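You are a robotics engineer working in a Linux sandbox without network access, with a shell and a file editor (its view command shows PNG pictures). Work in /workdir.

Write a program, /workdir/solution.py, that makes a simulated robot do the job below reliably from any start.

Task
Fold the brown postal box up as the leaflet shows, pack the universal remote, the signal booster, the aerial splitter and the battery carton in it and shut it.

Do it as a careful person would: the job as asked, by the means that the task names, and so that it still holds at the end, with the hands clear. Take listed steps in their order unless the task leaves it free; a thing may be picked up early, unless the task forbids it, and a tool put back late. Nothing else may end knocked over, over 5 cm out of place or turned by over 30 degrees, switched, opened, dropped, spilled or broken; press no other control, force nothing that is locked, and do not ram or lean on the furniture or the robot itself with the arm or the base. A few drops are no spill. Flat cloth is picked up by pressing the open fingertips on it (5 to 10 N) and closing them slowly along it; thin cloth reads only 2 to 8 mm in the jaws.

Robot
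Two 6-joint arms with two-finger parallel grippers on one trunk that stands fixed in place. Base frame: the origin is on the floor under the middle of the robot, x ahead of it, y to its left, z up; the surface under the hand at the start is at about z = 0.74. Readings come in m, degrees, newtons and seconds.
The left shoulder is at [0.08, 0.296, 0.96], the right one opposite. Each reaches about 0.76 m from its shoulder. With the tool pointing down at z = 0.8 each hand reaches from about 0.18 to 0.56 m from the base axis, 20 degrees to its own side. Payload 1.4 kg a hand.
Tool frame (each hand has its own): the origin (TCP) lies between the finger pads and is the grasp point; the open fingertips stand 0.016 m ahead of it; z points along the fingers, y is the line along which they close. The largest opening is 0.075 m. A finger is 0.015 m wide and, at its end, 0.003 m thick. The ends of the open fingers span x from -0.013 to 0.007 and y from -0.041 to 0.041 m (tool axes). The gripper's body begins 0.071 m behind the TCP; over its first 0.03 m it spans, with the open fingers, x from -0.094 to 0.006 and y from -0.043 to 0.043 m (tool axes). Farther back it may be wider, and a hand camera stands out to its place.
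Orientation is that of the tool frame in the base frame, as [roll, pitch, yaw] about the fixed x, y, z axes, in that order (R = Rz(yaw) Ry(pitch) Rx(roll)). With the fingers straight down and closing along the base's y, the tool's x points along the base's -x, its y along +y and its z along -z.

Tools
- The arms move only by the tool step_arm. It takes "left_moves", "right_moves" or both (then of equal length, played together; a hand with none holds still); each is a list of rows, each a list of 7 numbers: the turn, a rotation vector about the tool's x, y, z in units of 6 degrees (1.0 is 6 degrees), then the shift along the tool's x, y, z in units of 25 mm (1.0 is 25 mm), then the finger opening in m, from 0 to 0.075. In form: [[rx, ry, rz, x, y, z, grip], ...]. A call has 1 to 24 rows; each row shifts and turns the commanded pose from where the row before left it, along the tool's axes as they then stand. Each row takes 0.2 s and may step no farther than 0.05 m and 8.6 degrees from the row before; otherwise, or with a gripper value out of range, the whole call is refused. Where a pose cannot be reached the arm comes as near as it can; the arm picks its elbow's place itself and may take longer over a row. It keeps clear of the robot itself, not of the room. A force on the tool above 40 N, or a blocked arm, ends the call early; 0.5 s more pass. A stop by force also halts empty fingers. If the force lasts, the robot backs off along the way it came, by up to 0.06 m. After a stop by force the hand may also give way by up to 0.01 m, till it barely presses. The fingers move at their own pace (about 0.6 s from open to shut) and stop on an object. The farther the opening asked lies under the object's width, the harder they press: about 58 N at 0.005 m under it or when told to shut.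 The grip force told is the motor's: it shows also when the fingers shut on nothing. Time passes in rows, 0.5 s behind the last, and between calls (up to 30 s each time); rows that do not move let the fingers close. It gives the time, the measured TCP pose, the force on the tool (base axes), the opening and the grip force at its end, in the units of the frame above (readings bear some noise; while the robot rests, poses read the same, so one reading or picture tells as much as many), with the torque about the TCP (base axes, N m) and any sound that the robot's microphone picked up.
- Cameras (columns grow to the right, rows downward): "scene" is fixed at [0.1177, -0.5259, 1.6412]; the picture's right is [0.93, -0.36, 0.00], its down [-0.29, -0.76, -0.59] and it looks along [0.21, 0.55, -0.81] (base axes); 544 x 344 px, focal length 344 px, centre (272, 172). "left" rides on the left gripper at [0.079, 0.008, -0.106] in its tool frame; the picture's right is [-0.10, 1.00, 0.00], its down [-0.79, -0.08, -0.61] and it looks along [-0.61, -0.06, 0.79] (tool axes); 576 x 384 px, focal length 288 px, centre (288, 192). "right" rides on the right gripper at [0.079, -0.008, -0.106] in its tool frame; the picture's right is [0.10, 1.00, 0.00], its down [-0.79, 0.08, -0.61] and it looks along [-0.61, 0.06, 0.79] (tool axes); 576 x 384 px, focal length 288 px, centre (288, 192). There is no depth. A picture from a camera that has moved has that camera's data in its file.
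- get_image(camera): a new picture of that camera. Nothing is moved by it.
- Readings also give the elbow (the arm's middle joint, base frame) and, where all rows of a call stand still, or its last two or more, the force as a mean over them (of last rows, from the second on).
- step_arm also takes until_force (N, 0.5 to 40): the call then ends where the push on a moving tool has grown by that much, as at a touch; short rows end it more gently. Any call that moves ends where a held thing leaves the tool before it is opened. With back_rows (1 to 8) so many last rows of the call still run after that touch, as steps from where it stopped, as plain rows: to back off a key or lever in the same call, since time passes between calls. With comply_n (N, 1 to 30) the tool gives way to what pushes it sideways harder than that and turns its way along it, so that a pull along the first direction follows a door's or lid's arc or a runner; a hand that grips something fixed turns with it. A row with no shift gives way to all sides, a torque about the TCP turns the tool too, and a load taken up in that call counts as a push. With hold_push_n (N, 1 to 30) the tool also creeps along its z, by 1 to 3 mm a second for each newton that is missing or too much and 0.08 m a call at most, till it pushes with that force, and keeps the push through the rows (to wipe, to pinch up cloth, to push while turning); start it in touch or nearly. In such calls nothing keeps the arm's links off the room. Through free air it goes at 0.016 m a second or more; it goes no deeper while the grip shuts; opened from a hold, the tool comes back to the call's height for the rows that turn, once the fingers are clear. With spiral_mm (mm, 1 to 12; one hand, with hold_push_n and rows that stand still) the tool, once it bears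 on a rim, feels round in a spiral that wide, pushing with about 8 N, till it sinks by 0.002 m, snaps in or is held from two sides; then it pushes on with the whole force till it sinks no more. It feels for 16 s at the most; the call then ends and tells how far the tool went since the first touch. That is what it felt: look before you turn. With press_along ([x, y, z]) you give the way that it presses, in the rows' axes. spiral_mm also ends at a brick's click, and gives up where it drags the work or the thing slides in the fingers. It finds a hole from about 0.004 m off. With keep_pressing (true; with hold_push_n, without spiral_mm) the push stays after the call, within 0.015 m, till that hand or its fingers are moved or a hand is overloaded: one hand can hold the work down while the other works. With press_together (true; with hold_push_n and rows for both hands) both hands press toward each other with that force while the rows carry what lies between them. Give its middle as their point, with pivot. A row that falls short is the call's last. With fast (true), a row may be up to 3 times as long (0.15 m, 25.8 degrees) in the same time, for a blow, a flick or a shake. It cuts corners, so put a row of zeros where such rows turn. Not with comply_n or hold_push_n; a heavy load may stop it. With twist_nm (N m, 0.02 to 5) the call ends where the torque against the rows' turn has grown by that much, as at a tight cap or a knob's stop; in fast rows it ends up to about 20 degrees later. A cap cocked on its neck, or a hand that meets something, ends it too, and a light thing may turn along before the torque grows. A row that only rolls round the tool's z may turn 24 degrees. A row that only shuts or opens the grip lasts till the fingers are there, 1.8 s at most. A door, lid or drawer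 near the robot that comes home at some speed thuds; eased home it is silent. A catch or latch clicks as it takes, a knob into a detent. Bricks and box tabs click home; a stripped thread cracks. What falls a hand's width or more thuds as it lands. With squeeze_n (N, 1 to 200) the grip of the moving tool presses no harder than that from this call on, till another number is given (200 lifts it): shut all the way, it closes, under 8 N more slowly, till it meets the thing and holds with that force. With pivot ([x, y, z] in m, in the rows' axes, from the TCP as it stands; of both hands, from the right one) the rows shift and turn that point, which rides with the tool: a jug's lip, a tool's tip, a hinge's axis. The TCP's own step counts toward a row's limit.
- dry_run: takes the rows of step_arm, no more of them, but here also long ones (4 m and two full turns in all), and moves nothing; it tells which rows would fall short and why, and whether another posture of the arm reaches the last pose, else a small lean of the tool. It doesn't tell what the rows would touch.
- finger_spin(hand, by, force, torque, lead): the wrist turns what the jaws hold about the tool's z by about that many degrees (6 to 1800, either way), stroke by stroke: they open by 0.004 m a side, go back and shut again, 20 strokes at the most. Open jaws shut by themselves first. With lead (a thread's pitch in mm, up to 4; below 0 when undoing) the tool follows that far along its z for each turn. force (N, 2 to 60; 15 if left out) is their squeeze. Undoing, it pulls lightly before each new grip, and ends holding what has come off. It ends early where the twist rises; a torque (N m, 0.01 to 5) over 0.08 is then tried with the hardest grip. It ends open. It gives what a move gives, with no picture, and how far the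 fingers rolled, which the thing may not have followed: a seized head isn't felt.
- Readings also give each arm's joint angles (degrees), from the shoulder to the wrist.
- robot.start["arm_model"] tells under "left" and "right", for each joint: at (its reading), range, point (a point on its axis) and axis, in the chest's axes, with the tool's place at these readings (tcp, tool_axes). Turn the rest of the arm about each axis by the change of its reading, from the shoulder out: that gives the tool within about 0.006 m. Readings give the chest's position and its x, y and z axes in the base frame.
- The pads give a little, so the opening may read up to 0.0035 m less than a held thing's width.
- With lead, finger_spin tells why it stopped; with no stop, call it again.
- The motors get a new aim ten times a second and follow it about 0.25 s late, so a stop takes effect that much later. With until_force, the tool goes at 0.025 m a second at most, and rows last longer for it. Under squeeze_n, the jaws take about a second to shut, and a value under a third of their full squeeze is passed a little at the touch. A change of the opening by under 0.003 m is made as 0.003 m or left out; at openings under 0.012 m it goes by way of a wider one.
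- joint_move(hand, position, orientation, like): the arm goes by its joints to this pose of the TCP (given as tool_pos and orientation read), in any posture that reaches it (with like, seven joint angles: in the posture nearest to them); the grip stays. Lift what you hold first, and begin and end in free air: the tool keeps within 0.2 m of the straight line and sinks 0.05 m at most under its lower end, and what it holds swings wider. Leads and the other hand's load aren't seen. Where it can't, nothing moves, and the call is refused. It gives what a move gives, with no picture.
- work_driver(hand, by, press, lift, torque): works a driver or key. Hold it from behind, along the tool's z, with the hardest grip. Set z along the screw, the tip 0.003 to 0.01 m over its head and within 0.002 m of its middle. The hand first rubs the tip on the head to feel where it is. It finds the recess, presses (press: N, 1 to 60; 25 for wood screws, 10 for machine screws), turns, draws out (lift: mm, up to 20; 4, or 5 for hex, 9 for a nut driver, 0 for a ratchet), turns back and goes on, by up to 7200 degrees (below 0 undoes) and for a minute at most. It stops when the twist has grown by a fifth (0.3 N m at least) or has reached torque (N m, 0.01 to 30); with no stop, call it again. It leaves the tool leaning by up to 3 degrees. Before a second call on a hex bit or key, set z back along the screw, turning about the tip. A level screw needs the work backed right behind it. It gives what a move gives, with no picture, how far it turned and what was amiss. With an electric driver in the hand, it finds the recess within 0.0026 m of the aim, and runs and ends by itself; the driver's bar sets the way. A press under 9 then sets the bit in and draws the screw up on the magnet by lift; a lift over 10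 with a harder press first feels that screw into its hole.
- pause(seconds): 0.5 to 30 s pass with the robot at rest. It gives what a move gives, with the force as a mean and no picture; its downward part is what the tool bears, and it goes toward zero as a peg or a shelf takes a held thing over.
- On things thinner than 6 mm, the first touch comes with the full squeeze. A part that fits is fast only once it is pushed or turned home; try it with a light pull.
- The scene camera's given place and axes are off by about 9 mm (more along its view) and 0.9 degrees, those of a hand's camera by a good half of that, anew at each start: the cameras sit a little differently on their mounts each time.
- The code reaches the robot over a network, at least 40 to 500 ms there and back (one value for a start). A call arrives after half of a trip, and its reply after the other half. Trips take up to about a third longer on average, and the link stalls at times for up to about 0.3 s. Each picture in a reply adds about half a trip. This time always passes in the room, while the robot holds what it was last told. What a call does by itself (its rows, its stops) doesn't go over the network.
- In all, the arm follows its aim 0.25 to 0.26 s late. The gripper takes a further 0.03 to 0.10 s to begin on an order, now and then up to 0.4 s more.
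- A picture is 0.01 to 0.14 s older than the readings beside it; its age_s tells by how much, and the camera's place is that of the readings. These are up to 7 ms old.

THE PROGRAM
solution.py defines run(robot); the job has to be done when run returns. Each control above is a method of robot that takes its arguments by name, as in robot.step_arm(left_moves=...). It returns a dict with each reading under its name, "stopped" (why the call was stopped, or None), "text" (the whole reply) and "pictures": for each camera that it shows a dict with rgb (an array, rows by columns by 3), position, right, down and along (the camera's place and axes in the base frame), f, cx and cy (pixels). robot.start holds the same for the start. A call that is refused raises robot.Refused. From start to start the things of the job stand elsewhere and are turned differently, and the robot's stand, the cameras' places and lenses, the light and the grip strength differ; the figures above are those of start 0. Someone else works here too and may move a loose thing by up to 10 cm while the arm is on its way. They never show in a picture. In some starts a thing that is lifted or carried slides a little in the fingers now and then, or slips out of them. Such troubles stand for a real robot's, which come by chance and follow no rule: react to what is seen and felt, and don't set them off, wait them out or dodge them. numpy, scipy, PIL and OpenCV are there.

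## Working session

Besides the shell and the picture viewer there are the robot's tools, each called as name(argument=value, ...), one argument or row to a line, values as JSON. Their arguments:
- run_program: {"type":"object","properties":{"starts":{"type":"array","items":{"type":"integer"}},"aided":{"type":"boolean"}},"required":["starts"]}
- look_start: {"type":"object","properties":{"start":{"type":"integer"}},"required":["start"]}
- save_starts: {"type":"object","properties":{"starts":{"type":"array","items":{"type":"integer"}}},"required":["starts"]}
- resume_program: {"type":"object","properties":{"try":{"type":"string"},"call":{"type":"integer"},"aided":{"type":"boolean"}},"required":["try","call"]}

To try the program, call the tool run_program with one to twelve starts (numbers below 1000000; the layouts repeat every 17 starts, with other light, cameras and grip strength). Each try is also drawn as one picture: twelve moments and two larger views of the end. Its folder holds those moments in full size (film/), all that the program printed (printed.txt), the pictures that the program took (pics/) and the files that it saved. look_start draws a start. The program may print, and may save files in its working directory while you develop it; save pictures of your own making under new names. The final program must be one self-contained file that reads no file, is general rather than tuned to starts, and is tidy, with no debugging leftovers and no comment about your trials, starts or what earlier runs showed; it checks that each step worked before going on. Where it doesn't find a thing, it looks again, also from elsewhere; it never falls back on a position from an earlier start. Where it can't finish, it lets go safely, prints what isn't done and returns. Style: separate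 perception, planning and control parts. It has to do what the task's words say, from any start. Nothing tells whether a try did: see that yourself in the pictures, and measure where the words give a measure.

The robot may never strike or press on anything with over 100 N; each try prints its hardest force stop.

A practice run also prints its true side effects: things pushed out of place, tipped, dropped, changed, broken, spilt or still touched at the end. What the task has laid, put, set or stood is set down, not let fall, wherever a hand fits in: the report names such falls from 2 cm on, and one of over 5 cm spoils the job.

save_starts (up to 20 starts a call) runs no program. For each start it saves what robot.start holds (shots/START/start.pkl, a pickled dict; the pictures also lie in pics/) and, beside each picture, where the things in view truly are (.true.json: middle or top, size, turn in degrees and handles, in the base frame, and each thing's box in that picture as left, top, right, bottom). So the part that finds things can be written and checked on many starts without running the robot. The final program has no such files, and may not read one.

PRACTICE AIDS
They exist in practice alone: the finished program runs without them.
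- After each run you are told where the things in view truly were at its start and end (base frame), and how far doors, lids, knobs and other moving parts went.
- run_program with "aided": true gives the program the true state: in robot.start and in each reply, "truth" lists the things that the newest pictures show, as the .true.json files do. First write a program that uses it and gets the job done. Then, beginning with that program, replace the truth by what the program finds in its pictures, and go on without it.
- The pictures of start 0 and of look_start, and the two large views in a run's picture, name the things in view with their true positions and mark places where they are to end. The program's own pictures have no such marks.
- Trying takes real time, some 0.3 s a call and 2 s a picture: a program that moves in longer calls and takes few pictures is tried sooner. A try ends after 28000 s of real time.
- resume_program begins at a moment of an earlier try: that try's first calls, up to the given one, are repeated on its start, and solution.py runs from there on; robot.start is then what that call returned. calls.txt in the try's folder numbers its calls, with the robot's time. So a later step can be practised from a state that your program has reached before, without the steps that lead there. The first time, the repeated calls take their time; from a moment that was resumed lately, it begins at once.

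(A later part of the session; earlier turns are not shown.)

run_program(
  starts=[6,8,11,12,13,14,15,16],
  aided=true,
)

```text
start 6: the program ran to its end; ended at 1473 s after 777 calls; force stops 0; side effects: none; picture: runs/054_start6/film.png
truly, at the start (base frame, m): brown postal box middle [0.461, 0.094, 0.741], turned 163.0 degrees; universal remote middle [0.282, 0.493, 0.749], turned -175.0 degrees; brown postal box inside top [0.46, 0.092, 0.743], turned 163.0 degrees; signal booster middle [0.4, -0.317, 0.751], turned -91.0 degrees; aerial splitter middle [0.292, -0.272, 0.748], turned -33.0 degrees; battery carton middle [0.551, 0.384, 0.748], turned 138.0 degrees; brown postal box right lid wing middle [0.289, -0.074, 0.741], turned to 0.0 degrees (shut 90.0, open 0.0); brown postal box right side middle [0.34, 0.13, 0.741], turned to 0.0 degrees (shut 90.0, open 0.0); brown postal box right front ear middle [0.371, 0.233, 0.741], turned to -0.0 degrees (shut 90.0, open 0.0); brown postal box right back ear middle [0.309, 0.029, 0.741], turned to 0.0 degrees (shut 90.0, open 0.0); brown postal box front wall middle [0.491, 0.196, 0.741], turned to -0.0 degrees (shut 90.0, open 0.0); brown postal box lid middle [0.401, -0.105, 0.741], turned to 0.0 degrees (shut 90.0, open 0.0); brown postal box wall top middle [0.499, 0.222, 0.741], turned to -0.0 degrees (shut 90.0, open 0.0); brown postal box back wall middle [0.43, -0.008, 0.741], turned to -0.0 degrees (shut 90.0, open 0.0); brown postal box inner wall middle [0.507, 0.249, 0.741], turned to -0.0 degrees (shut 90.0, open 0.0); brown postal box lid flap middle [0.373, -0.197, 0.741], turned to 0.0 degrees (shut 90.0, open 0.0)
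truly, at the end (base frame, m): brown postal box middle [0.385, 0.108, 0.741], turned -176.0 degrees; universal remote middle [0.377, 0.139, 0.752], turned 94.0 degrees; brown postal box inside top [0.385, 0.106, 0.743], turned -176.0 degrees; signal booster middle [0.42, 0.081, 0.754], turned -86.0 degrees; aerial splitter middle [0.324, 0.077, 0.751], turned -86.0 degrees; battery carton middle [0.363, 0.08, 0.751], turned -176.0 degrees; brown postal box inner wall middle [0.377, 0.224, 0.777], turned to 65.2 degrees (shut 90.0, open 0.0); brown postal box right front ear middle [0.305, 0.186, 0.768], turned to 78.5 degrees (shut 90.0, open 0.0); brown postal box front wall middle [0.378, 0.213, 0.747], turned to 13.6 degrees (shut 90.0, open 0.0); brown postal box left front ear middle [0.454, 0.197, 0.768], turned to 78.5 degrees (shut 90.0, open 0.0); brown postal box right side middle [0.282, 0.101, 0.766], turned to 86.0 degrees (shut 90.0, open 0.0); brown postal box right lid wing middle [0.296, -0.001, 0.858], turned to 90.8 degrees (shut 90.0, open 0.0); brown postal box lid flap middle [0.393, -0.003, 0.943], turned to 54.8 degrees (shut 90.0, open 0.0); brown postal box lid middle [0.394, -0.013, 0.854], turned to 39.1 degrees (shut 90.0, open 0.0); brown postal box left side middle [0.488, 0.115, 0.766], turned to 85.7 degrees (shut 90.0, open 0.0); brown postal box right back ear middle [0.315, 0.024, 0.768], turned to 88.4 degrees (shut 90.0, open 0.0)
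truly, parts that move: brown postal box right lid wing turns from 90 (shut) to 0 (open) degrees: 0 at the start, 0 to 168.8 on the way, 90.8 at the end; brown postal box right side turns from 90 (shut) to 0 (open) degrees: 0 at the start, 0 to 158.2 on the way, 86 at the end; brown postal box right front ear turns from 90 (shut) to 0 (open) degrees: -0 at the start, -69.6 to 162.1 on the way, 78.5 at the end; brown postal box right back ear turns from 90 (shut) to 0 (open) degrees: 0 at the start, -69.6 to 161.8 on the way, 88.4 at the end; brown postal box front wall turns from 90 (shut) to 0 (open) degrees: -0 at the start, -0.1 to 90.5 on the way, 13.6 at the end; brown postal box lid turns from 90 (shut) to 0 (open) degrees: 0 at the start, 0 to 90 on the way, 39.1 at the end; brown postal box wall top turns from 90 (shut) to 0 (open) degrees: -0 at the start, -0 to 97.4 on the way, 52.9 at the end; brown postal box back wall turns from 90 (shut) to 0 (open) degrees: -0 at the start, -0.1 to 90.6 on the way, 46.6 at the end
FAILED 13 ['[68] looking the table over: cannot find the universal remote', "[364] folding the lid's near wing: the box is not where, or not as, it was last seen", "[439] folding the lid's near wing: the wing+ does not stay up", "[495] folding the lid's near wing: the wing+ does not stay up", '[715] shutting the lid: the lid does not stay shut', '[734] shutting the lid: the box is not where, or not as, it was last seen', '[752] shutting the lid: the box is not where, or not as, it was last seen', '[770] shutting the lid: the box is not where, or not as, it was last seen']

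start 8: the program ran to its end; ended at 741 s after 431 calls; force stops 0; side effects: none; picture: runs/054_start8/film.png
truly, at the start (base frame, m): brown postal box middle [0.484, -0.038, 0.741], turned 166.0 degrees; universal remote middle [0.585, 0.243, 0.749], turned -122.0 degrees; brown postal box inside top [0.484, -0.04, 0.743], turned 166.0 degrees; signal booster middle [0.361, -0.453, 0.751], turned -3.0 degrees; aerial splitter middle [0.636, -0.262, 0.748], turned -102.0 degrees; battery carton middle [0.351, 0.227, 0.748], turned 82.0 degrees; brown postal box right lid wing middle [0.32, -0.213, 0.741], turned to 0.0 degrees (shut 90.0, open 0.0); brown postal box right front ear middle [0.389, 0.097, 0.741], turned to -0.0 degrees (shut 90.0, open 0.0); brown postal box right back ear middle [0.336, -0.109, 0.741], turned to 0.0 degrees (shut 90.0, open 0.0); brown postal box right side middle [0.362, -0.007, 0.741], turned to 0.0 degrees (shut 90.0, open 0.0); brown postal box lid middle [0.433, -0.239, 0.741], turned to 0.0 degrees (shut 90.0, open 0.0); brown postal box back wall middle [0.458, -0.141, 0.741], turned to -0.0 degrees (shut 90.0, open 0.0); brown postal box lid flap middle [0.409, -0.332, 0.741], turned to 0.0 degrees (shut 90.0, open 0.0); brown postal box front wall middle [0.511, 0.065, 0.741], turned to -0.0 degrees (shut 90.0, open 0.0); brown postal box wall top middle [0.518, 0.092, 0.741], turned to -0.0 degrees (shut 90.0, open 0.0); brown postal box inner wall middle [0.524, 0.119, 0.741], turned to -0.0 degrees (shut 90.0, open 0.0)
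truly, at the end (base frame, m): brown postal box middle [0.389, 0.032, 0.742], turned -178.0 degrees; universal remote middle [0.585, 0.243, 0.749], turned -122.0 degrees; brown postal box inside top [0.389, 0.03, 0.743], turned -178.0 degrees; signal booster middle [0.361, -0.453, 0.751], turned -3.0 degrees; aerial splitter middle [0.636, -0.262, 0.748], turned -102.0 degrees; battery carton middle [0.293, 0.301, 0.748], turned -180.0 degrees; brown postal box lid flap middle [0.401, -0.272, 0.742], turned to 0.2 degrees (shut 90.0, open 0.0); brown postal box right lid wing middle [0.282, -0.183, 0.742], turned to 0.2 degrees (shut 90.0, open 0.0); brown postal box wall top middle [0.384, 0.15, 0.778], turned to 51.6 degrees (shut 90.0, open 0.0); brown postal box lid middle [0.397, -0.175, 0.741], turned to 0.0 degrees (shut 90.0, open 0.0); brown postal box inner wall middle [0.385, 0.127, 0.79], turned to 65.6 degrees (shut 90.0, open 0.0); brown postal box right front ear middle [0.313, 0.108, 0.767], turned to 89.1 degrees (shut 90.0, open 0.0); brown postal box front wall middle [0.385, 0.132, 0.758], turned to 41.5 degrees (shut 90.0, open 0.0); brown postal box right back ear middle [0.317, -0.051, 0.767], turned to 86.8 degrees (shut 90.0, open 0.0); brown postal box left lid wing middle [0.513, -0.174, 0.742], turned to 0.2 degrees (shut 90.0, open 0.0); brown postal box back wall middle [0.393, -0.074, 0.742], turned to -0.0 degrees (shut 90.0, open 0.0)
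truly, parts that move: brown postal box right lid wing turns from 90 (shut) to 0 (open) degrees: 0 at the start, 0 to 0.8 on the way, 0.2 at the end; brown postal box right front ear turns from 90 (shut) to 0 (open) degrees: -0 at the start, -66.1 to 166 on the way, 89.1 at the end; brown postal box right back ear turns from 90 (shut) to 0 (open) degrees: 0 at the start, -66 to 161.9 on the way, 86.8 at the end; brown postal box right side turns from 90 (shut) to 0 (open) degrees: 0 at the start, 0 to 157.1 on the way, 88 at the end; brown postal box lid turns from 90 (shut) to 0 (open) degrees: 0 at the start, 0 to 0.1 on the way, 0 at the end; brown postal box back wall turns from 90 (shut) to 0 (open) degrees: -0 at the start, -0.1 to 3.9 on the way, -0 at the end; brown postal box lid flap turns from 90 (shut) to 0 (open) degrees: 0 at the start, 0 to 0.3 on the way, 0.2 at the end; brown postal box front wall turns from 90 (shut) to 0 (open) degrees: -0 at the start, -0.1 to 90.5 on the way, 41.5 at the end
FAILED 6 ["[246] folding the lid's near wing: the box is not where, or not as, it was last seen", "[321] folding the lid's near wing: the wing+ does not stay up", "[377] folding the lid's near wing: the wing+ does not stay up", "[424] folding the lid's near wing: the wing+ does not stay up"]

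start 11: the program ran to its end; ended at 994 s after 521 calls; force stops 0; side effects: none; picture: runs/054_start11/film.png
truly, at the start (base frame, m): brown postal box middle [0.387, -0.045, 0.741], turned 169.0 degrees; universal remote middle [0.417, 0.315, 0.749], turned 64.0 degrees; brown postal box inside top [0.387, -0.047, 0.743], turned 169.0 degrees; signal booster middle [0.233, -0.449, 0.751], turned -36.0 degrees; aerial splitter middle [0.513, -0.398, 0.748], turned 40.0 degrees; battery carton middle [0.239, 0.331, 0.748], turned 75.0 degrees; brown postal box right front ear middle [0.284, 0.084, 0.741], turned to -0.0 degrees (shut 90.0, open 0.0); brown postal box lid middle [0.348, -0.249, 0.741], turned to 0.0 degrees (shut 90.0, open 0.0); brown postal box back wall middle [0.367, -0.15, 0.741], turned to -0.0 degrees (shut 90.0, open 0.0); brown postal box right side middle [0.263, -0.022, 0.741], turned to 0.0 degrees (shut 90.0, open 0.0); brown postal box right lid wing middle [0.234, -0.23, 0.741], turned to 0.0 degrees (shut 90.0, open 0.0); brown postal box right back ear middle [0.244, -0.126, 0.741], turned to 0.0 degrees (shut 90.0, open 0.0); brown postal box lid flap middle [0.33, -0.344, 0.741], turned to 0.0 degrees (shut 90.0, open 0.0); brown postal box front wall middle [0.407, 0.059, 0.741], turned to -0.0 degrees (shut 90.0, open 0.0); brown postal box left lid wing middle [0.462, -0.274, 0.741], turned to 0.0 degrees (shut 90.0, open 0.0); brown postal box wall top middle [0.412, 0.086, 0.741], turned to -0.0 degrees (shut 90.0, open 0.0)
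truly, at the end (base frame, m): brown postal box middle [0.387, 0.041, 0.741], turned -179.0 degrees; universal remote middle [0.392, 0.071, 0.752], turned 90.0 degrees; brown postal box inside top [0.387, 0.039, 0.743], turned -179.0 degrees; signal booster middle [0.425, 0.009, 0.754], turned -89.0 degrees; aerial splitter middle [0.325, 0.011, 0.751], turned 90.0 degrees; battery carton middle [0.365, 0.014, 0.751], turned 1.0 degrees; brown postal box wall top middle [0.386, 0.119, 0.791], turned to 81.1 degrees (shut 90.0, open 0.0); brown postal box front wall middle [0.386, 0.122, 0.766], turned to 89.5 degrees (shut 90.0, open 0.0); brown postal box inner wall middle [0.386, 0.115, 0.767], turned to 98.0 degrees (shut 90.0, open 0.0); brown postal box lid flap middle [0.386, 0.111, 0.766], turned to 85.8 degrees (shut 90.0, open 0.0); brown postal box right side middle [0.285, 0.039, 0.766], turned to 89.5 degrees (shut 90.0, open 0.0); brown postal box right lid wing middle [0.291, 0.035, 0.769], turned to 91.5 degrees (shut 90.0, open 0.0); brown postal box back wall middle [0.388, -0.042, 0.766], turned to 87.6 degrees (shut 90.0, open 0.0); brown postal box lid middle [0.387, 0.033, 0.788], turned to 94.0 degrees (shut 90.0, open 0.0); brown postal box left side middle [0.489, 0.042, 0.766], turned to 89.6 degrees (shut 90.0, open 0.0)
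truly, parts that move: brown postal box right front ear turns from 90 (shut) to 0 (open) degrees: -0 at the start, -62.1 to 163.5 on the way, 89.6 at the end; brown postal box lid turns from 90 (shut) to 0 (open) degrees: 0 at the start, -0.1 to 94 on the way, 94 at the end; brown postal box back wall turns from 90 (shut) to 0 (open) degrees: -0 at the start, -0.1 to 90.5 on the way, 87.6 at the end; brown postal box right side turns from 90 (shut) to 0 (open) degrees: 0 at the start, 0 to 155.9 on the way, 89.5 at the end; brown postal box right lid wing turns from 90 (shut) to 0 (open) degrees: 0 at the start, 0 to 165.5 on the way, 91.5 at the end; brown postal box right back ear turns from 90 (shut) to 0 (open) degrees: 0 at the start, -62.1 to 163.5 on the way, 89.4 at the end; brown postal box lid flap turns from 90 (shut) to 0 (open) degrees: 0 at the start, 0 to 122.3 on the way, 85.8 at the end; brown postal box front wall turns from 90 (shut) to 0 (open) degrees: -0 at the start, -0.1 to 90.2 on the way, 89.5 at the end
OK 13 ["[234] folding the lid's near wing: the box is not where, or not as, it was last seen"] flap=86 lid=94 wing+=92 wing-=97 back=88 bear+=89 fear+=90 inner=98 bear-=90 rim=81 side+=90 front=90 side-=90 fear-=90

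start 12: the program ran to its end; ended at 696 s after 368 calls; force stops 0; side effects: none; picture: runs/054_start12/film.png
truly, at the start (base frame, m): brown postal box middle [0.376, -0.057, 0.741], turned 168.0 degrees; universal remote middle [0.489, 0.348, 0.749], turned -30.0 degrees; brown postal box inside top [0.376, -0.059, 0.743], turned 168.0 degrees; signal booster middle [0.447, -0.497, 0.751], turned 140.0 degrees; aerial splitter middle [0.31, -0.442, 0.748], turned 18.0 degrees; battery carton middle [0.216, 0.128, 0.748], turned 5.0 degrees; brown postal box lid middle [0.334, -0.26, 0.741], turned to 0.0 degrees (shut 90.0, open 0.0); brown postal box right front ear middle [0.275, 0.074, 0.741], turned to -0.0 degrees (shut 90.0, open 0.0); brown postal box right side middle [0.253, -0.031, 0.741], turned to 0.0 degrees (shut 90.0, open 0.0); brown postal box lid flap middle [0.314, -0.354, 0.741], turned to 0.0 degrees (shut 90.0, open 0.0); brown postal box back wall middle [0.354, -0.161, 0.741], turned to -0.0 degrees (shut 90.0, open 0.0); brown postal box right lid wing middle [0.22, -0.239, 0.741], turned to 0.0 degrees (shut 90.0, open 0.0); brown postal box left lid wing middle [0.447, -0.287, 0.741], turned to 0.0 degrees (shut 90.0, open 0.0); brown postal box front wall middle [0.398, 0.047, 0.741], turned to -0.0 degrees (shut 90.0, open 0.0); brown postal box wall top middle [0.404, 0.074, 0.741], turned to -0.0 degrees (shut 90.0, open 0.0); brown postal box inner wall middle [0.409, 0.101, 0.741], turned to -0.0 degrees (shut 90.0, open 0.0)
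truly, at the end (base frame, m): brown postal box middle [0.418, 0.053, 0.742], turned -180.0 degrees; universal remote middle [0.489, 0.348, 0.749], turned -30.0 degrees; brown postal box inside top [0.418, 0.051, 0.743], turned -180.0 degrees; signal booster middle [0.447, -0.497, 0.751], turned 140.0 degrees; aerial splitter middle [0.308, -0.453, 0.748], turned 27.0 degrees; battery carton middle [0.307, 0.307, 0.748], turned 3.0 degrees; brown postal box lid flap middle [0.419, -0.251, 0.742], turned to 0.6 degrees (shut 90.0, open 0.0); brown postal box right lid wing middle [0.303, -0.158, 0.742], turned to 0.6 degrees (shut 90.0, open 0.0); brown postal box inner wall middle [0.418, 0.161, 0.793], turned to 79.6 degrees (shut 90.0, open 0.0); brown postal box wall top middle [0.418, 0.176, 0.773], turned to 18.8 degrees (shut 90.0, open 0.0); brown postal box right front ear middle [0.345, 0.132, 0.766], turned to 87.6 degrees (shut 90.0, open 0.0); brown postal box lid middle [0.419, -0.154, 0.741], turned to 0.0 degrees (shut 90.0, open 0.0); brown postal box front wall middle [0.418, 0.155, 0.756], turned to 36.1 degrees (shut 90.0, open 0.0); brown postal box left front ear middle [0.491, 0.133, 0.768], turned to 87.6 degrees (shut 90.0, open 0.0); brown postal box right side middle [0.316, 0.053, 0.766], turned to 89.5 degrees (shut 90.0, open 0.0); brown postal box left lid wing middle [0.535, -0.157, 0.742], turned to 0.1 degrees (shut 90.0, open 0.0)
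truly, parts that move: brown postal box lid turns from 90 (shut) to 0 (open) degrees: 0 at the start, 0 to 4.1 on the way, 0 at the end; brown postal box right front ear turns from 90 (shut) to 0 (open) degrees: -0 at the start, -73 to 166.8 on the way, 87.6 at the end; brown postal box right side turns from 90 (shut) to 0 (open) degrees: 0 at the start, 0 to 159.3 on the way, 89.5 at the end; brown postal box lid flap turns from 90 (shut) to 0 (open) degrees: 0 at the start, 0 to 0.6 on the way, 0.6 at the end; brown postal box back wall turns from 90 (shut) to 0 (open) degrees: -0 at the start, -0 to 11.5 on the way, -0 at the end; brown postal box right lid wing turns from 90 (shut) to 0 (open) degrees: 0 at the start, 0 to 1.3 on the way, 0.6 at the end; brown postal box left lid wing turns from 90 (shut) to 0 (open) degrees: 0 at the start, 0 to 0.1 on the way, 0.1 at the end; brown postal box front wall turns from 90 (shut) to 0 (open) degrees: -0 at the start, -0.1 to 90.5 on the way, 36.1 at the end
FAILED 6 ["[249] folding the lid's near wing: the box is not where, or not as, it was last seen", "[278] folding the lid's near wing: the box is not where, or not as, it was last seen", "[296] folding the lid's near wing: the box is not where, or not as, it was last seen", "[361] folding the lid's near wing: the wing+ does not stay up"]

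start 13: the program ran to its end; ended at 819 s after 469 calls; force stops 1, the hardest at 55 N; side effects: none; picture: runs/054_start13/film.png
truly, at the start (base frame, m): brown postal box middle [0.487, 0.007, 0.741], turned -171.0 degrees; universal remote middle [0.593, 0.29, 0.749], turned 134.0 degrees; brown postal box inside top [0.487, 0.005, 0.743], turned -171.0 degrees; signal booster middle [0.435, -0.37, 0.751], turned -108.0 degrees; aerial splitter middle [0.392, -0.464, 0.748], turned 79.0 degrees; battery carton middle [0.455, 0.29, 0.748], turned -10.0 degrees; brown postal box right front ear middle [0.346, 0.094, 0.741], turned to -0.0 degrees (shut 90.0, open 0.0); brown postal box right lid wing middle [0.404, -0.219, 0.741], turned to 0.0 degrees (shut 90.0, open 0.0); brown postal box right back ear middle [0.378, -0.117, 0.741], turned to 0.0 degrees (shut 90.0, open 0.0); brown postal box right side middle [0.362, -0.012, 0.741], turned to 0.0 degrees (shut 90.0, open 0.0); brown postal box front wall middle [0.471, 0.112, 0.741], turned to -0.0 degrees (shut 90.0, open 0.0); brown postal box wall top middle [0.467, 0.139, 0.741], turned to -0.0 degrees (shut 90.0, open 0.0); brown postal box inner wall middle [0.463, 0.166, 0.741], turned to -0.0 degrees (shut 90.0, open 0.0); brown postal box lid middle [0.518, -0.198, 0.741], turned to 0.0 degrees (shut 90.0, open 0.0); brown postal box back wall middle [0.503, -0.098, 0.741], turned to -0.0 degrees (shut 90.0, open 0.0); brown postal box lid flap middle [0.532, -0.294, 0.741], turned to 0.0 degrees (shut 90.0, open 0.0)
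truly, at the end (base frame, m): brown postal box middle [0.412, 0.035, 0.742], turned -178.0 degrees; universal remote middle [0.593, 0.29, 0.749], turned 134.0 degrees; brown postal box inside top [0.412, 0.033, 0.743], turned -178.0 degrees; signal booster middle [0.435, -0.37, 0.751], turned -108.0 degrees; aerial splitter middle [0.392, -0.464, 0.748], turned 79.0 degrees; battery carton middle [0.455, 0.346, 0.748], turned 1.0 degrees; brown postal box lid flap middle [0.422, -0.269, 0.742], turned to 0.2 degrees (shut 90.0, open 0.0); brown postal box right lid wing middle [0.303, -0.179, 0.742], turned to 0.1 degrees (shut 90.0, open 0.0); brown postal box inner wall middle [0.408, 0.16, 0.778], turned to 83.4 degrees (shut 90.0, open 0.0); brown postal box lid middle [0.419, -0.172, 0.741], turned to -0.0 degrees (shut 90.0, open 0.0); brown postal box wall top middle [0.407, 0.167, 0.754], turned to 18.0 degrees (shut 90.0, open 0.0); brown postal box right front ear middle [0.336, 0.111, 0.767], turned to 88.4 degrees (shut 90.0, open 0.0); brown postal box front wall middle [0.408, 0.14, 0.747], turned to 12.5 degrees (shut 90.0, open 0.0); brown postal box right back ear middle [0.34, -0.047, 0.767], turned to 86.7 degrees (shut 90.0, open 0.0); brown postal box left lid wing middle [0.535, -0.172, 0.742], turned to 0.1 degrees (shut 90.0, open 0.0); brown postal box back wall middle [0.415, -0.071, 0.741], turned to -0.0 degrees (shut 90.0, open 0.0)
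truly, parts that move: brown postal box right front ear turns from 90 (shut) to 0 (open) degrees: -0 at the start, -69.1 to 164 on the way, 88.4 at the end; brown postal box right lid wing turns from 90 (shut) to 0 (open) degrees: 0 at the start, 0 to 0.1 on the way, 0.1 at the end; brown postal box right back ear turns from 90 (shut) to 0 (open) degrees: 0 at the start, -69.1 to 161.9 on the way, 86.7 at the end; brown postal box right side turns from 90 (shut) to 0 (open) degrees: 0 at the start, 0 to 158.1 on the way, 88.4 at the end; brown postal box front wall turns from 90 (shut) to 0 (open) degrees: -0 at the start, -0.1 to 90.6 on the way, 12.5 at the end; brown postal box wall top turns from 90 (shut) to 0 (open) degrees: -0 at the start, -0 to 59.7 on the way, 18 at the end; brown postal box inner wall turns from 90 (shut) to 0 (open) degrees: -0 at the start, -0 to 145.7 on the way, 83.4 at the end; brown postal box lid turns from 90 (shut) to 0 (open) degrees: 0 at the start, 0 to 0 on the way, -0 at the end
FAILED 5 ['[210] folding and locking the front wall: stopped in row 12 (left hand): the force on the tool passed its limit at 5', '[311] folding and locking the front wall: the tabs of the front wall have not clicked', '[392] folding and locking the front wall: the tabs of the front wall have not clicked', '[462] folding and locking the front wall: the tabs of the front wall have not clicked']

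start 14: the program ran to its end; ended at 515 s after 310 calls; force stops 0; side effects: none; picture: runs/054_start14/film.png
truly, at the start (base frame, m): brown postal box middle [0.422, -0.027, 0.741], turned 158.0 degrees; universal remote middle [0.444, 0.287, 0.749], turned -119.0 degrees; brown postal box inside top [0.421, -0.028, 0.743], turned 158.0 degrees; signal booster middle [0.436, -0.39, 0.751], turned 3.0 degrees; aerial splitter middle [0.388, -0.526, 0.748], turned 155.0 degrees; battery carton middle [0.574, 0.4, 0.748], turned -130.0 degrees; brown postal box lid middle [0.343, -0.219, 0.741], turned to -0.0 degrees (shut 90.0, open 0.0); brown postal box left lid wing middle [0.45, -0.265, 0.741], turned to 0.0 degrees (shut 90.0, open 0.0); brown postal box lid flap middle [0.307, -0.308, 0.741], turned to 0.0 degrees (shut 90.0, open 0.0); brown postal box right front ear middle [0.346, 0.12, 0.741], turned to -0.0 degrees (shut 90.0, open 0.0); brown postal box back wall middle [0.382, -0.125, 0.741], turned to -0.0 degrees (shut 90.0, open 0.0); brown postal box right side middle [0.305, 0.021, 0.741], turned to 0.0 degrees (shut 90.0, open 0.0); brown postal box left back ear middle [0.498, -0.172, 0.741], turned to 0.0 degrees (shut 90.0, open 0.0); brown postal box right lid wing middle [0.235, -0.178, 0.741], turned to 0.0 degrees (shut 90.0, open 0.0); brown postal box front wall middle [0.462, 0.072, 0.741], turned to -0.0 degrees (shut 90.0, open 0.0); brown postal box wall top middle [0.473, 0.097, 0.741], turned to -0.0 degrees (shut 90.0, open 0.0)
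truly, at the end (base frame, m): brown postal box middle [0.351, -0.145, 0.744], turned 178.0 degrees; universal remote middle [0.444, 0.287, 0.749], turned -119.0 degrees; brown postal box inside top [0.351, -0.147, 0.745], turned 178.0 degrees; signal booster middle [0.442, -0.395, 0.751], turned 90.0 degrees; aerial splitter middle [0.388, -0.526, 0.748], turned 155.0 degrees; battery carton middle [0.574, 0.4, 0.748], turned -130.0 degrees; brown postal box lid middle [0.343, -0.351, 0.76], turned to 5.5 degrees (shut 90.0, open 0.0); brown postal box right lid wing middle [0.227, -0.349, 0.76], turned to 0.1 degrees (shut 90.0, open 0.0); brown postal box lid flap middle [0.339, -0.446, 0.775], turned to 1.3 degrees (shut 90.0, open 0.0); brown postal box right back ear middle [0.268, -0.228, 0.773], turned to 70.7 degrees (shut 90.0, open 0.0); brown postal box back wall middle [0.347, -0.251, 0.747], turned to 2.2 degrees (shut 90.0, open 0.0); brown postal box left lid wing middle [0.459, -0.359, 0.761], turned to -0.4 degrees (shut 90.0, open 0.0); brown postal box left back ear middle [0.424, -0.226, 0.772], turned to 88.9 degrees (shut 90.0, open 0.0); brown postal box right side middle [0.246, -0.14, 0.767], turned to 81.8 degrees (shut 90.0, open 0.0); brown postal box left side middle [0.454, -0.149, 0.769], turned to 86.2 degrees (shut 90.0, open 0.0); brown postal box right front ear middle [0.278, -0.062, 0.77], turned to 87.9 degrees (shut 90.0, open 0.0)
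truly, parts that move: brown postal box lid turns from 90 (shut) to 0 (open) degrees: -0 at the start, -1 to 6 on the way, 5.5 at the end; brown postal box left lid wing turns from 90 (shut) to 0 (open) degrees: 0 at the start, -0.4 to 0.1 on the way, -0.4 at the end; brown postal box lid flap turns from 90 (shut) to 0 (open) degrees: 0 at the start, 0 to 1.3 on the way, 1.3 at the end; brown postal box right front ear turns from 90 (shut) to 0 (open) degrees: -0 at the start, -68.9 to 162.3 on the way, 87.9 at the end; brown postal box back wall turns from 90 (shut) to 0 (open) degrees: -0 at the start, -2.1 to 12.3 on the way, 2.2 at the end; brown postal box right side turns from 90 (shut) to 0 (open) degrees: 0 at the start, 0 to 158 on the way, 81.8 at the end; brown postal box left back ear turns from 90 (shut) to 0 (open) degrees: 0 at the start, -38.8 to 165.7 on the way, 88.9 at the end; brown postal box right lid wing turns from 90 (shut) to 0 (open) degrees: 0 at the start, 0 to 0.1 on the way, 0.1 at the end
FAILED 6 ["[224] folding the lid's near wing: the box is not where, or not as, it was last seen", "[245] folding the lid's near wing: the box is not where, or not as, it was last seen", "[263] folding the lid's near wing: the box is not where, or not as, it was last seen", "[304] folding the lid's near wing: cannot find the signal booster"]

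start 15: the program ran to its end; ended at 492 s after 320 calls; force stops 0; side effects: none; picture: runs/054_start15/film.png
truly, at the start (base frame, m): brown postal box middle [0.413, 0.112, 0.741], turned 155.0 degrees; universal remote middle [0.285, 0.492, 0.749], turned -180.0 degrees; brown postal box inside top [0.412, 0.111, 0.743], turned 155.0 degrees; signal booster middle [0.303, -0.401, 0.751], turned 35.0 degrees; aerial splitter middle [0.413, -0.323, 0.748], turned -12.0 degrees; battery carton middle [0.234, 0.237, 0.748], turned 162.0 degrees; brown postal box lid middle [0.327, -0.076, 0.741], turned to 0.0 degrees (shut 90.0, open 0.0); brown postal box right front ear middle [0.344, 0.263, 0.741], turned to -0.0 degrees (shut 90.0, open 0.0); brown postal box lid flap middle [0.286, -0.164, 0.741], turned to 0.0 degrees (shut 90.0, open 0.0); brown postal box front wall middle [0.458, 0.209, 0.741], turned to -0.0 degrees (shut 90.0, open 0.0); brown postal box wall top middle [0.469, 0.234, 0.741], turned to -0.0 degrees (shut 90.0, open 0.0); brown postal box right side middle [0.299, 0.165, 0.741], turned to 0.0 degrees (shut 90.0, open 0.0); brown postal box inner wall middle [0.481, 0.259, 0.741], turned to -0.0 degrees (shut 90.0, open 0.0); brown postal box left lid wing middle [0.431, -0.127, 0.741], turned to 0.0 degrees (shut 90.0, open 0.0); brown postal box back wall middle [0.369, 0.016, 0.741], turned to -0.0 degrees (shut 90.0, open 0.0); brown postal box right lid wing middle [0.22, -0.03, 0.741], turned to 0.0 degrees (shut 90.0, open 0.0)
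truly, at the end (base frame, m): brown postal box middle [0.346, -0.13, 0.742], turned 176.0 degrees; universal remote middle [0.285, 0.492, 0.749], turned -180.0 degrees; brown postal box inside top [0.346, -0.132, 0.743], turned 176.0 degrees; battery carton middle [0.384, 0.388, 0.748], turned 179.0 degrees; brown postal box lid flap middle [0.323, -0.43, 0.778], turned to 1.3 degrees (shut 90.0, open 0.0); brown postal box lid middle [0.33, -0.335, 0.759], turned to 7.3 degrees (shut 90.0, open 0.0); brown postal box right lid wing middle [0.215, -0.329, 0.76], turned to 0.1 degrees (shut 90.0, open 0.0); brown postal box right back ear middle [0.26, -0.212, 0.77], turned to 68.9 degrees (shut 90.0, open 0.0); brown postal box back wall middle [0.338, -0.236, 0.743], turned to 3.8 degrees (shut 90.0, open 0.0); brown postal box left lid wing middle [0.446, -0.347, 0.76], turned to -1.3 degrees (shut 90.0, open 0.0); brown postal box left back ear middle [0.414, -0.215, 0.767], turned to 88.3 degrees (shut 90.0, open 0.0); brown postal box right side middle [0.241, -0.122, 0.766], turned to 81.5 degrees (shut 90.0, open 0.0); brown postal box left side middle [0.448, -0.138, 0.766], turned to 88.8 degrees (shut 90.0, open 0.0); brown postal box inner wall middle [0.354, -0.028, 0.804], turned to 78.8 degrees (shut 90.0, open 0.0); brown postal box left front ear middle [0.425, -0.057, 0.767], turned to 88.8 degrees (shut 90.0, open 0.0); brown postal box front wall middle [0.354, -0.034, 0.761], turned to 51.8 degrees (shut 90.0, open 0.0)
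truly, parts that move: brown postal box lid turns from 90 (shut) to 0 (open) degrees: 0 at the start, -0.7 to 7.3 on the way, 7.3 at the end; brown postal box right front ear turns from 90 (shut) to 0 (open) degrees: -0 at the start, -68.5 to 168.5 on the way, 89 at the end; brown postal box lid flap turns from 90 (shut) to 0 (open) degrees: 0 at the start, 0 to 1.3 on the way, 1.3 at the end; brown postal box front wall turns from 90 (shut) to 0 (open) degrees: -0 at the start, -0 to 90.5 on the way, 51.8 at the end; brown postal box wall top turns from 90 (shut) to 0 (open) degrees: -0 at the start, -14.3 to 97.5 on the way, -4 at the end; brown postal box right side turns from 90 (shut) to 0 (open) degrees: 0 at the start, 0 to 157.9 on the way, 81.5 at the end; brown postal box inner wall turns from 90 (shut) to 0 (open) degrees: -0 at the start, -0 to 145.5 on the way, 78.8 at the end; brown postal box left lid wing turns from 90 (shut) to 0 (open) degrees: 0 at the start, -1.3 to 0.1 on the way, -1.3 at the end
FAILED 6 ["[257] folding the lid's near wing: the box is not where, or not as, it was last seen", "[278] folding the lid's near wing: the box is not where, or not as, it was last seen", "[296] folding the lid's near wing: the box is not where, or not as, it was last seen", "[314] folding the lid's near wing: the box is not where, or not as, it was last seen"]

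start 16: the program ran to its end; ended at 783 s after 392 calls; force stops 1, the hardest at 44 N; side effects: none; picture: runs/054_start16/film.png
truly, at the start (base frame, m): brown postal box middle [0.477, 0.02, 0.741], turned -155.0 degrees; universal remote middle [0.419, 0.284, 0.749], turned -83.0 degrees; brown postal box inside top [0.478, 0.018, 0.743], turned -155.0 degrees; signal booster middle [0.662, -0.392, 0.751], turned 103.0 degrees; aerial splitter middle [0.515, -0.357, 0.748], turned -169.0 degrees; battery carton middle [0.57, 0.285, 0.748], turned -81.0 degrees; brown postal box right front ear middle [0.317, 0.063, 0.741], turned to -0.0 degrees (shut 90.0, open 0.0); brown postal box right back ear middle [0.408, -0.13, 0.741], turned to 0.0 degrees (shut 90.0, open 0.0); brown postal box right side middle [0.363, -0.034, 0.741], turned to 0.0 degrees (shut 90.0, open 0.0); brown postal box wall top middle [0.42, 0.141, 0.741], turned to -0.0 degrees (shut 90.0, open 0.0); brown postal box inner wall middle [0.408, 0.166, 0.741], turned to -0.0 degrees (shut 90.0, open 0.0); brown postal box front wall middle [0.431, 0.116, 0.741], turned to -0.0 degrees (shut 90.0, open 0.0); brown postal box right lid wing middle [0.462, -0.22, 0.741], turned to 0.0 degrees (shut 90.0, open 0.0); brown postal box back wall middle [0.523, -0.076, 0.741], turned to -0.0 degrees (shut 90.0, open 0.0); brown postal box left front ear middle [0.545, 0.171, 0.741], turned to -0.0 degrees (shut 90.0, open 0.0); brown postal box lid middle [0.566, -0.167, 0.741], turned to 0.0 degrees (shut 90.0, open 0.0)
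truly, at the end (base frame, m): brown postal box middle [0.369, -0.174, 0.747], turned -178.0 degrees; universal remote middle [0.447, 0.356, 0.749], turned -86.0 degrees; brown postal box inside top [0.369, -0.175, 0.748], turned -178.0 degrees; signal booster middle [0.662, -0.392, 0.751], turned 103.0 degrees; aerial splitter middle [0.514, -0.358, 0.748], turned -170.0 degrees; battery carton middle [0.57, 0.285, 0.748], turned -81.0 degrees; brown postal box right back ear middle [0.289, -0.264, 0.767], turned to 69.2 degrees (shut 90.0, open 0.0); brown postal box lid middle [0.375, -0.381, 0.748], turned to 0.3 degrees (shut 90.0, open 0.0); brown postal box right lid wing middle [0.26, -0.387, 0.736], turned to 0.1 degrees (shut 90.0, open 0.0); brown postal box back wall middle [0.372, -0.28, 0.747], turned to -0.0 degrees (shut 90.0, open 0.0); brown postal box left back ear middle [0.444, -0.249, 0.78], turned to 92.6 degrees (shut 90.0, open 0.0); brown postal box right side middle [0.262, -0.176, 0.76], turned to 81.4 degrees (shut 90.0, open 0.0); brown postal box lid flap middle [0.377, -0.477, 0.748], turned to 0.2 degrees (shut 90.0, open 0.0); brown postal box left lid wing middle [0.49, -0.381, 0.759], turned to -1.0 degrees (shut 90.0, open 0.0); brown postal box left side middle [0.469, -0.171, 0.781], turned to 86.9 degrees (shut 90.0, open 0.0); brown postal box right front ear middle [0.288, -0.097, 0.767], turned to 88.5 degrees (shut 90.0, open 0.0)
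truly, parts that move: brown postal box right front ear turns from 90 (shut) to 0 (open) degrees: -0 at the start, -60.6 to 161.5 on the way, 88.5 at the end; brown postal box right back ear turns from 90 (shut) to 0 (open) degrees: 0 at the start, -60.6 to 157.8 on the way, 69.2 at the end; brown postal box right side turns from 90 (shut) to 0 (open) degrees: 0 at the start, -0.9 to 155.5 on the way, 81.4 at the end; brown postal box wall top turns from 90 (shut) to 0 (open) degrees: -0 at the start, -22.4 to 97.5 on the way, 6 at the end; brown postal box inner wall turns from 90 (shut) to 0 (open) degrees: -0 at the start, -1.3 to 150 on the way, 84.1 at the end; brown postal box front wall turns from 90 (shut) to 0 (open) degrees: -0 at the start, -0.1 to 90.6 on the way, 51.9 at the end; brown postal box right lid wing turns from 90 (shut) to 0 (open) degrees: 0 at the start, 0 to 0.1 on the way, 0.1 at the end; brown postal box back wall turns from 90 (shut) to 0 (open) degrees: -0 at the start, -1.1 to 14 on the way, -0 at the end
FAILED 6 ['[183] folding the ears in: stopped in row 22 (right hand): the force on the tool passed its limit at 44 N (the readi', "[280] folding the lid's near wing: the box is not where, or not as, it was last seen", "[350] folding the lid's near wing: cannot find the aerial splitter", "[367] folding the lid's near wing: the box is not where, or not as, it was last seen", "[385] folding the lid's near wing: the box is not where, or not as, it was last seen"]
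```

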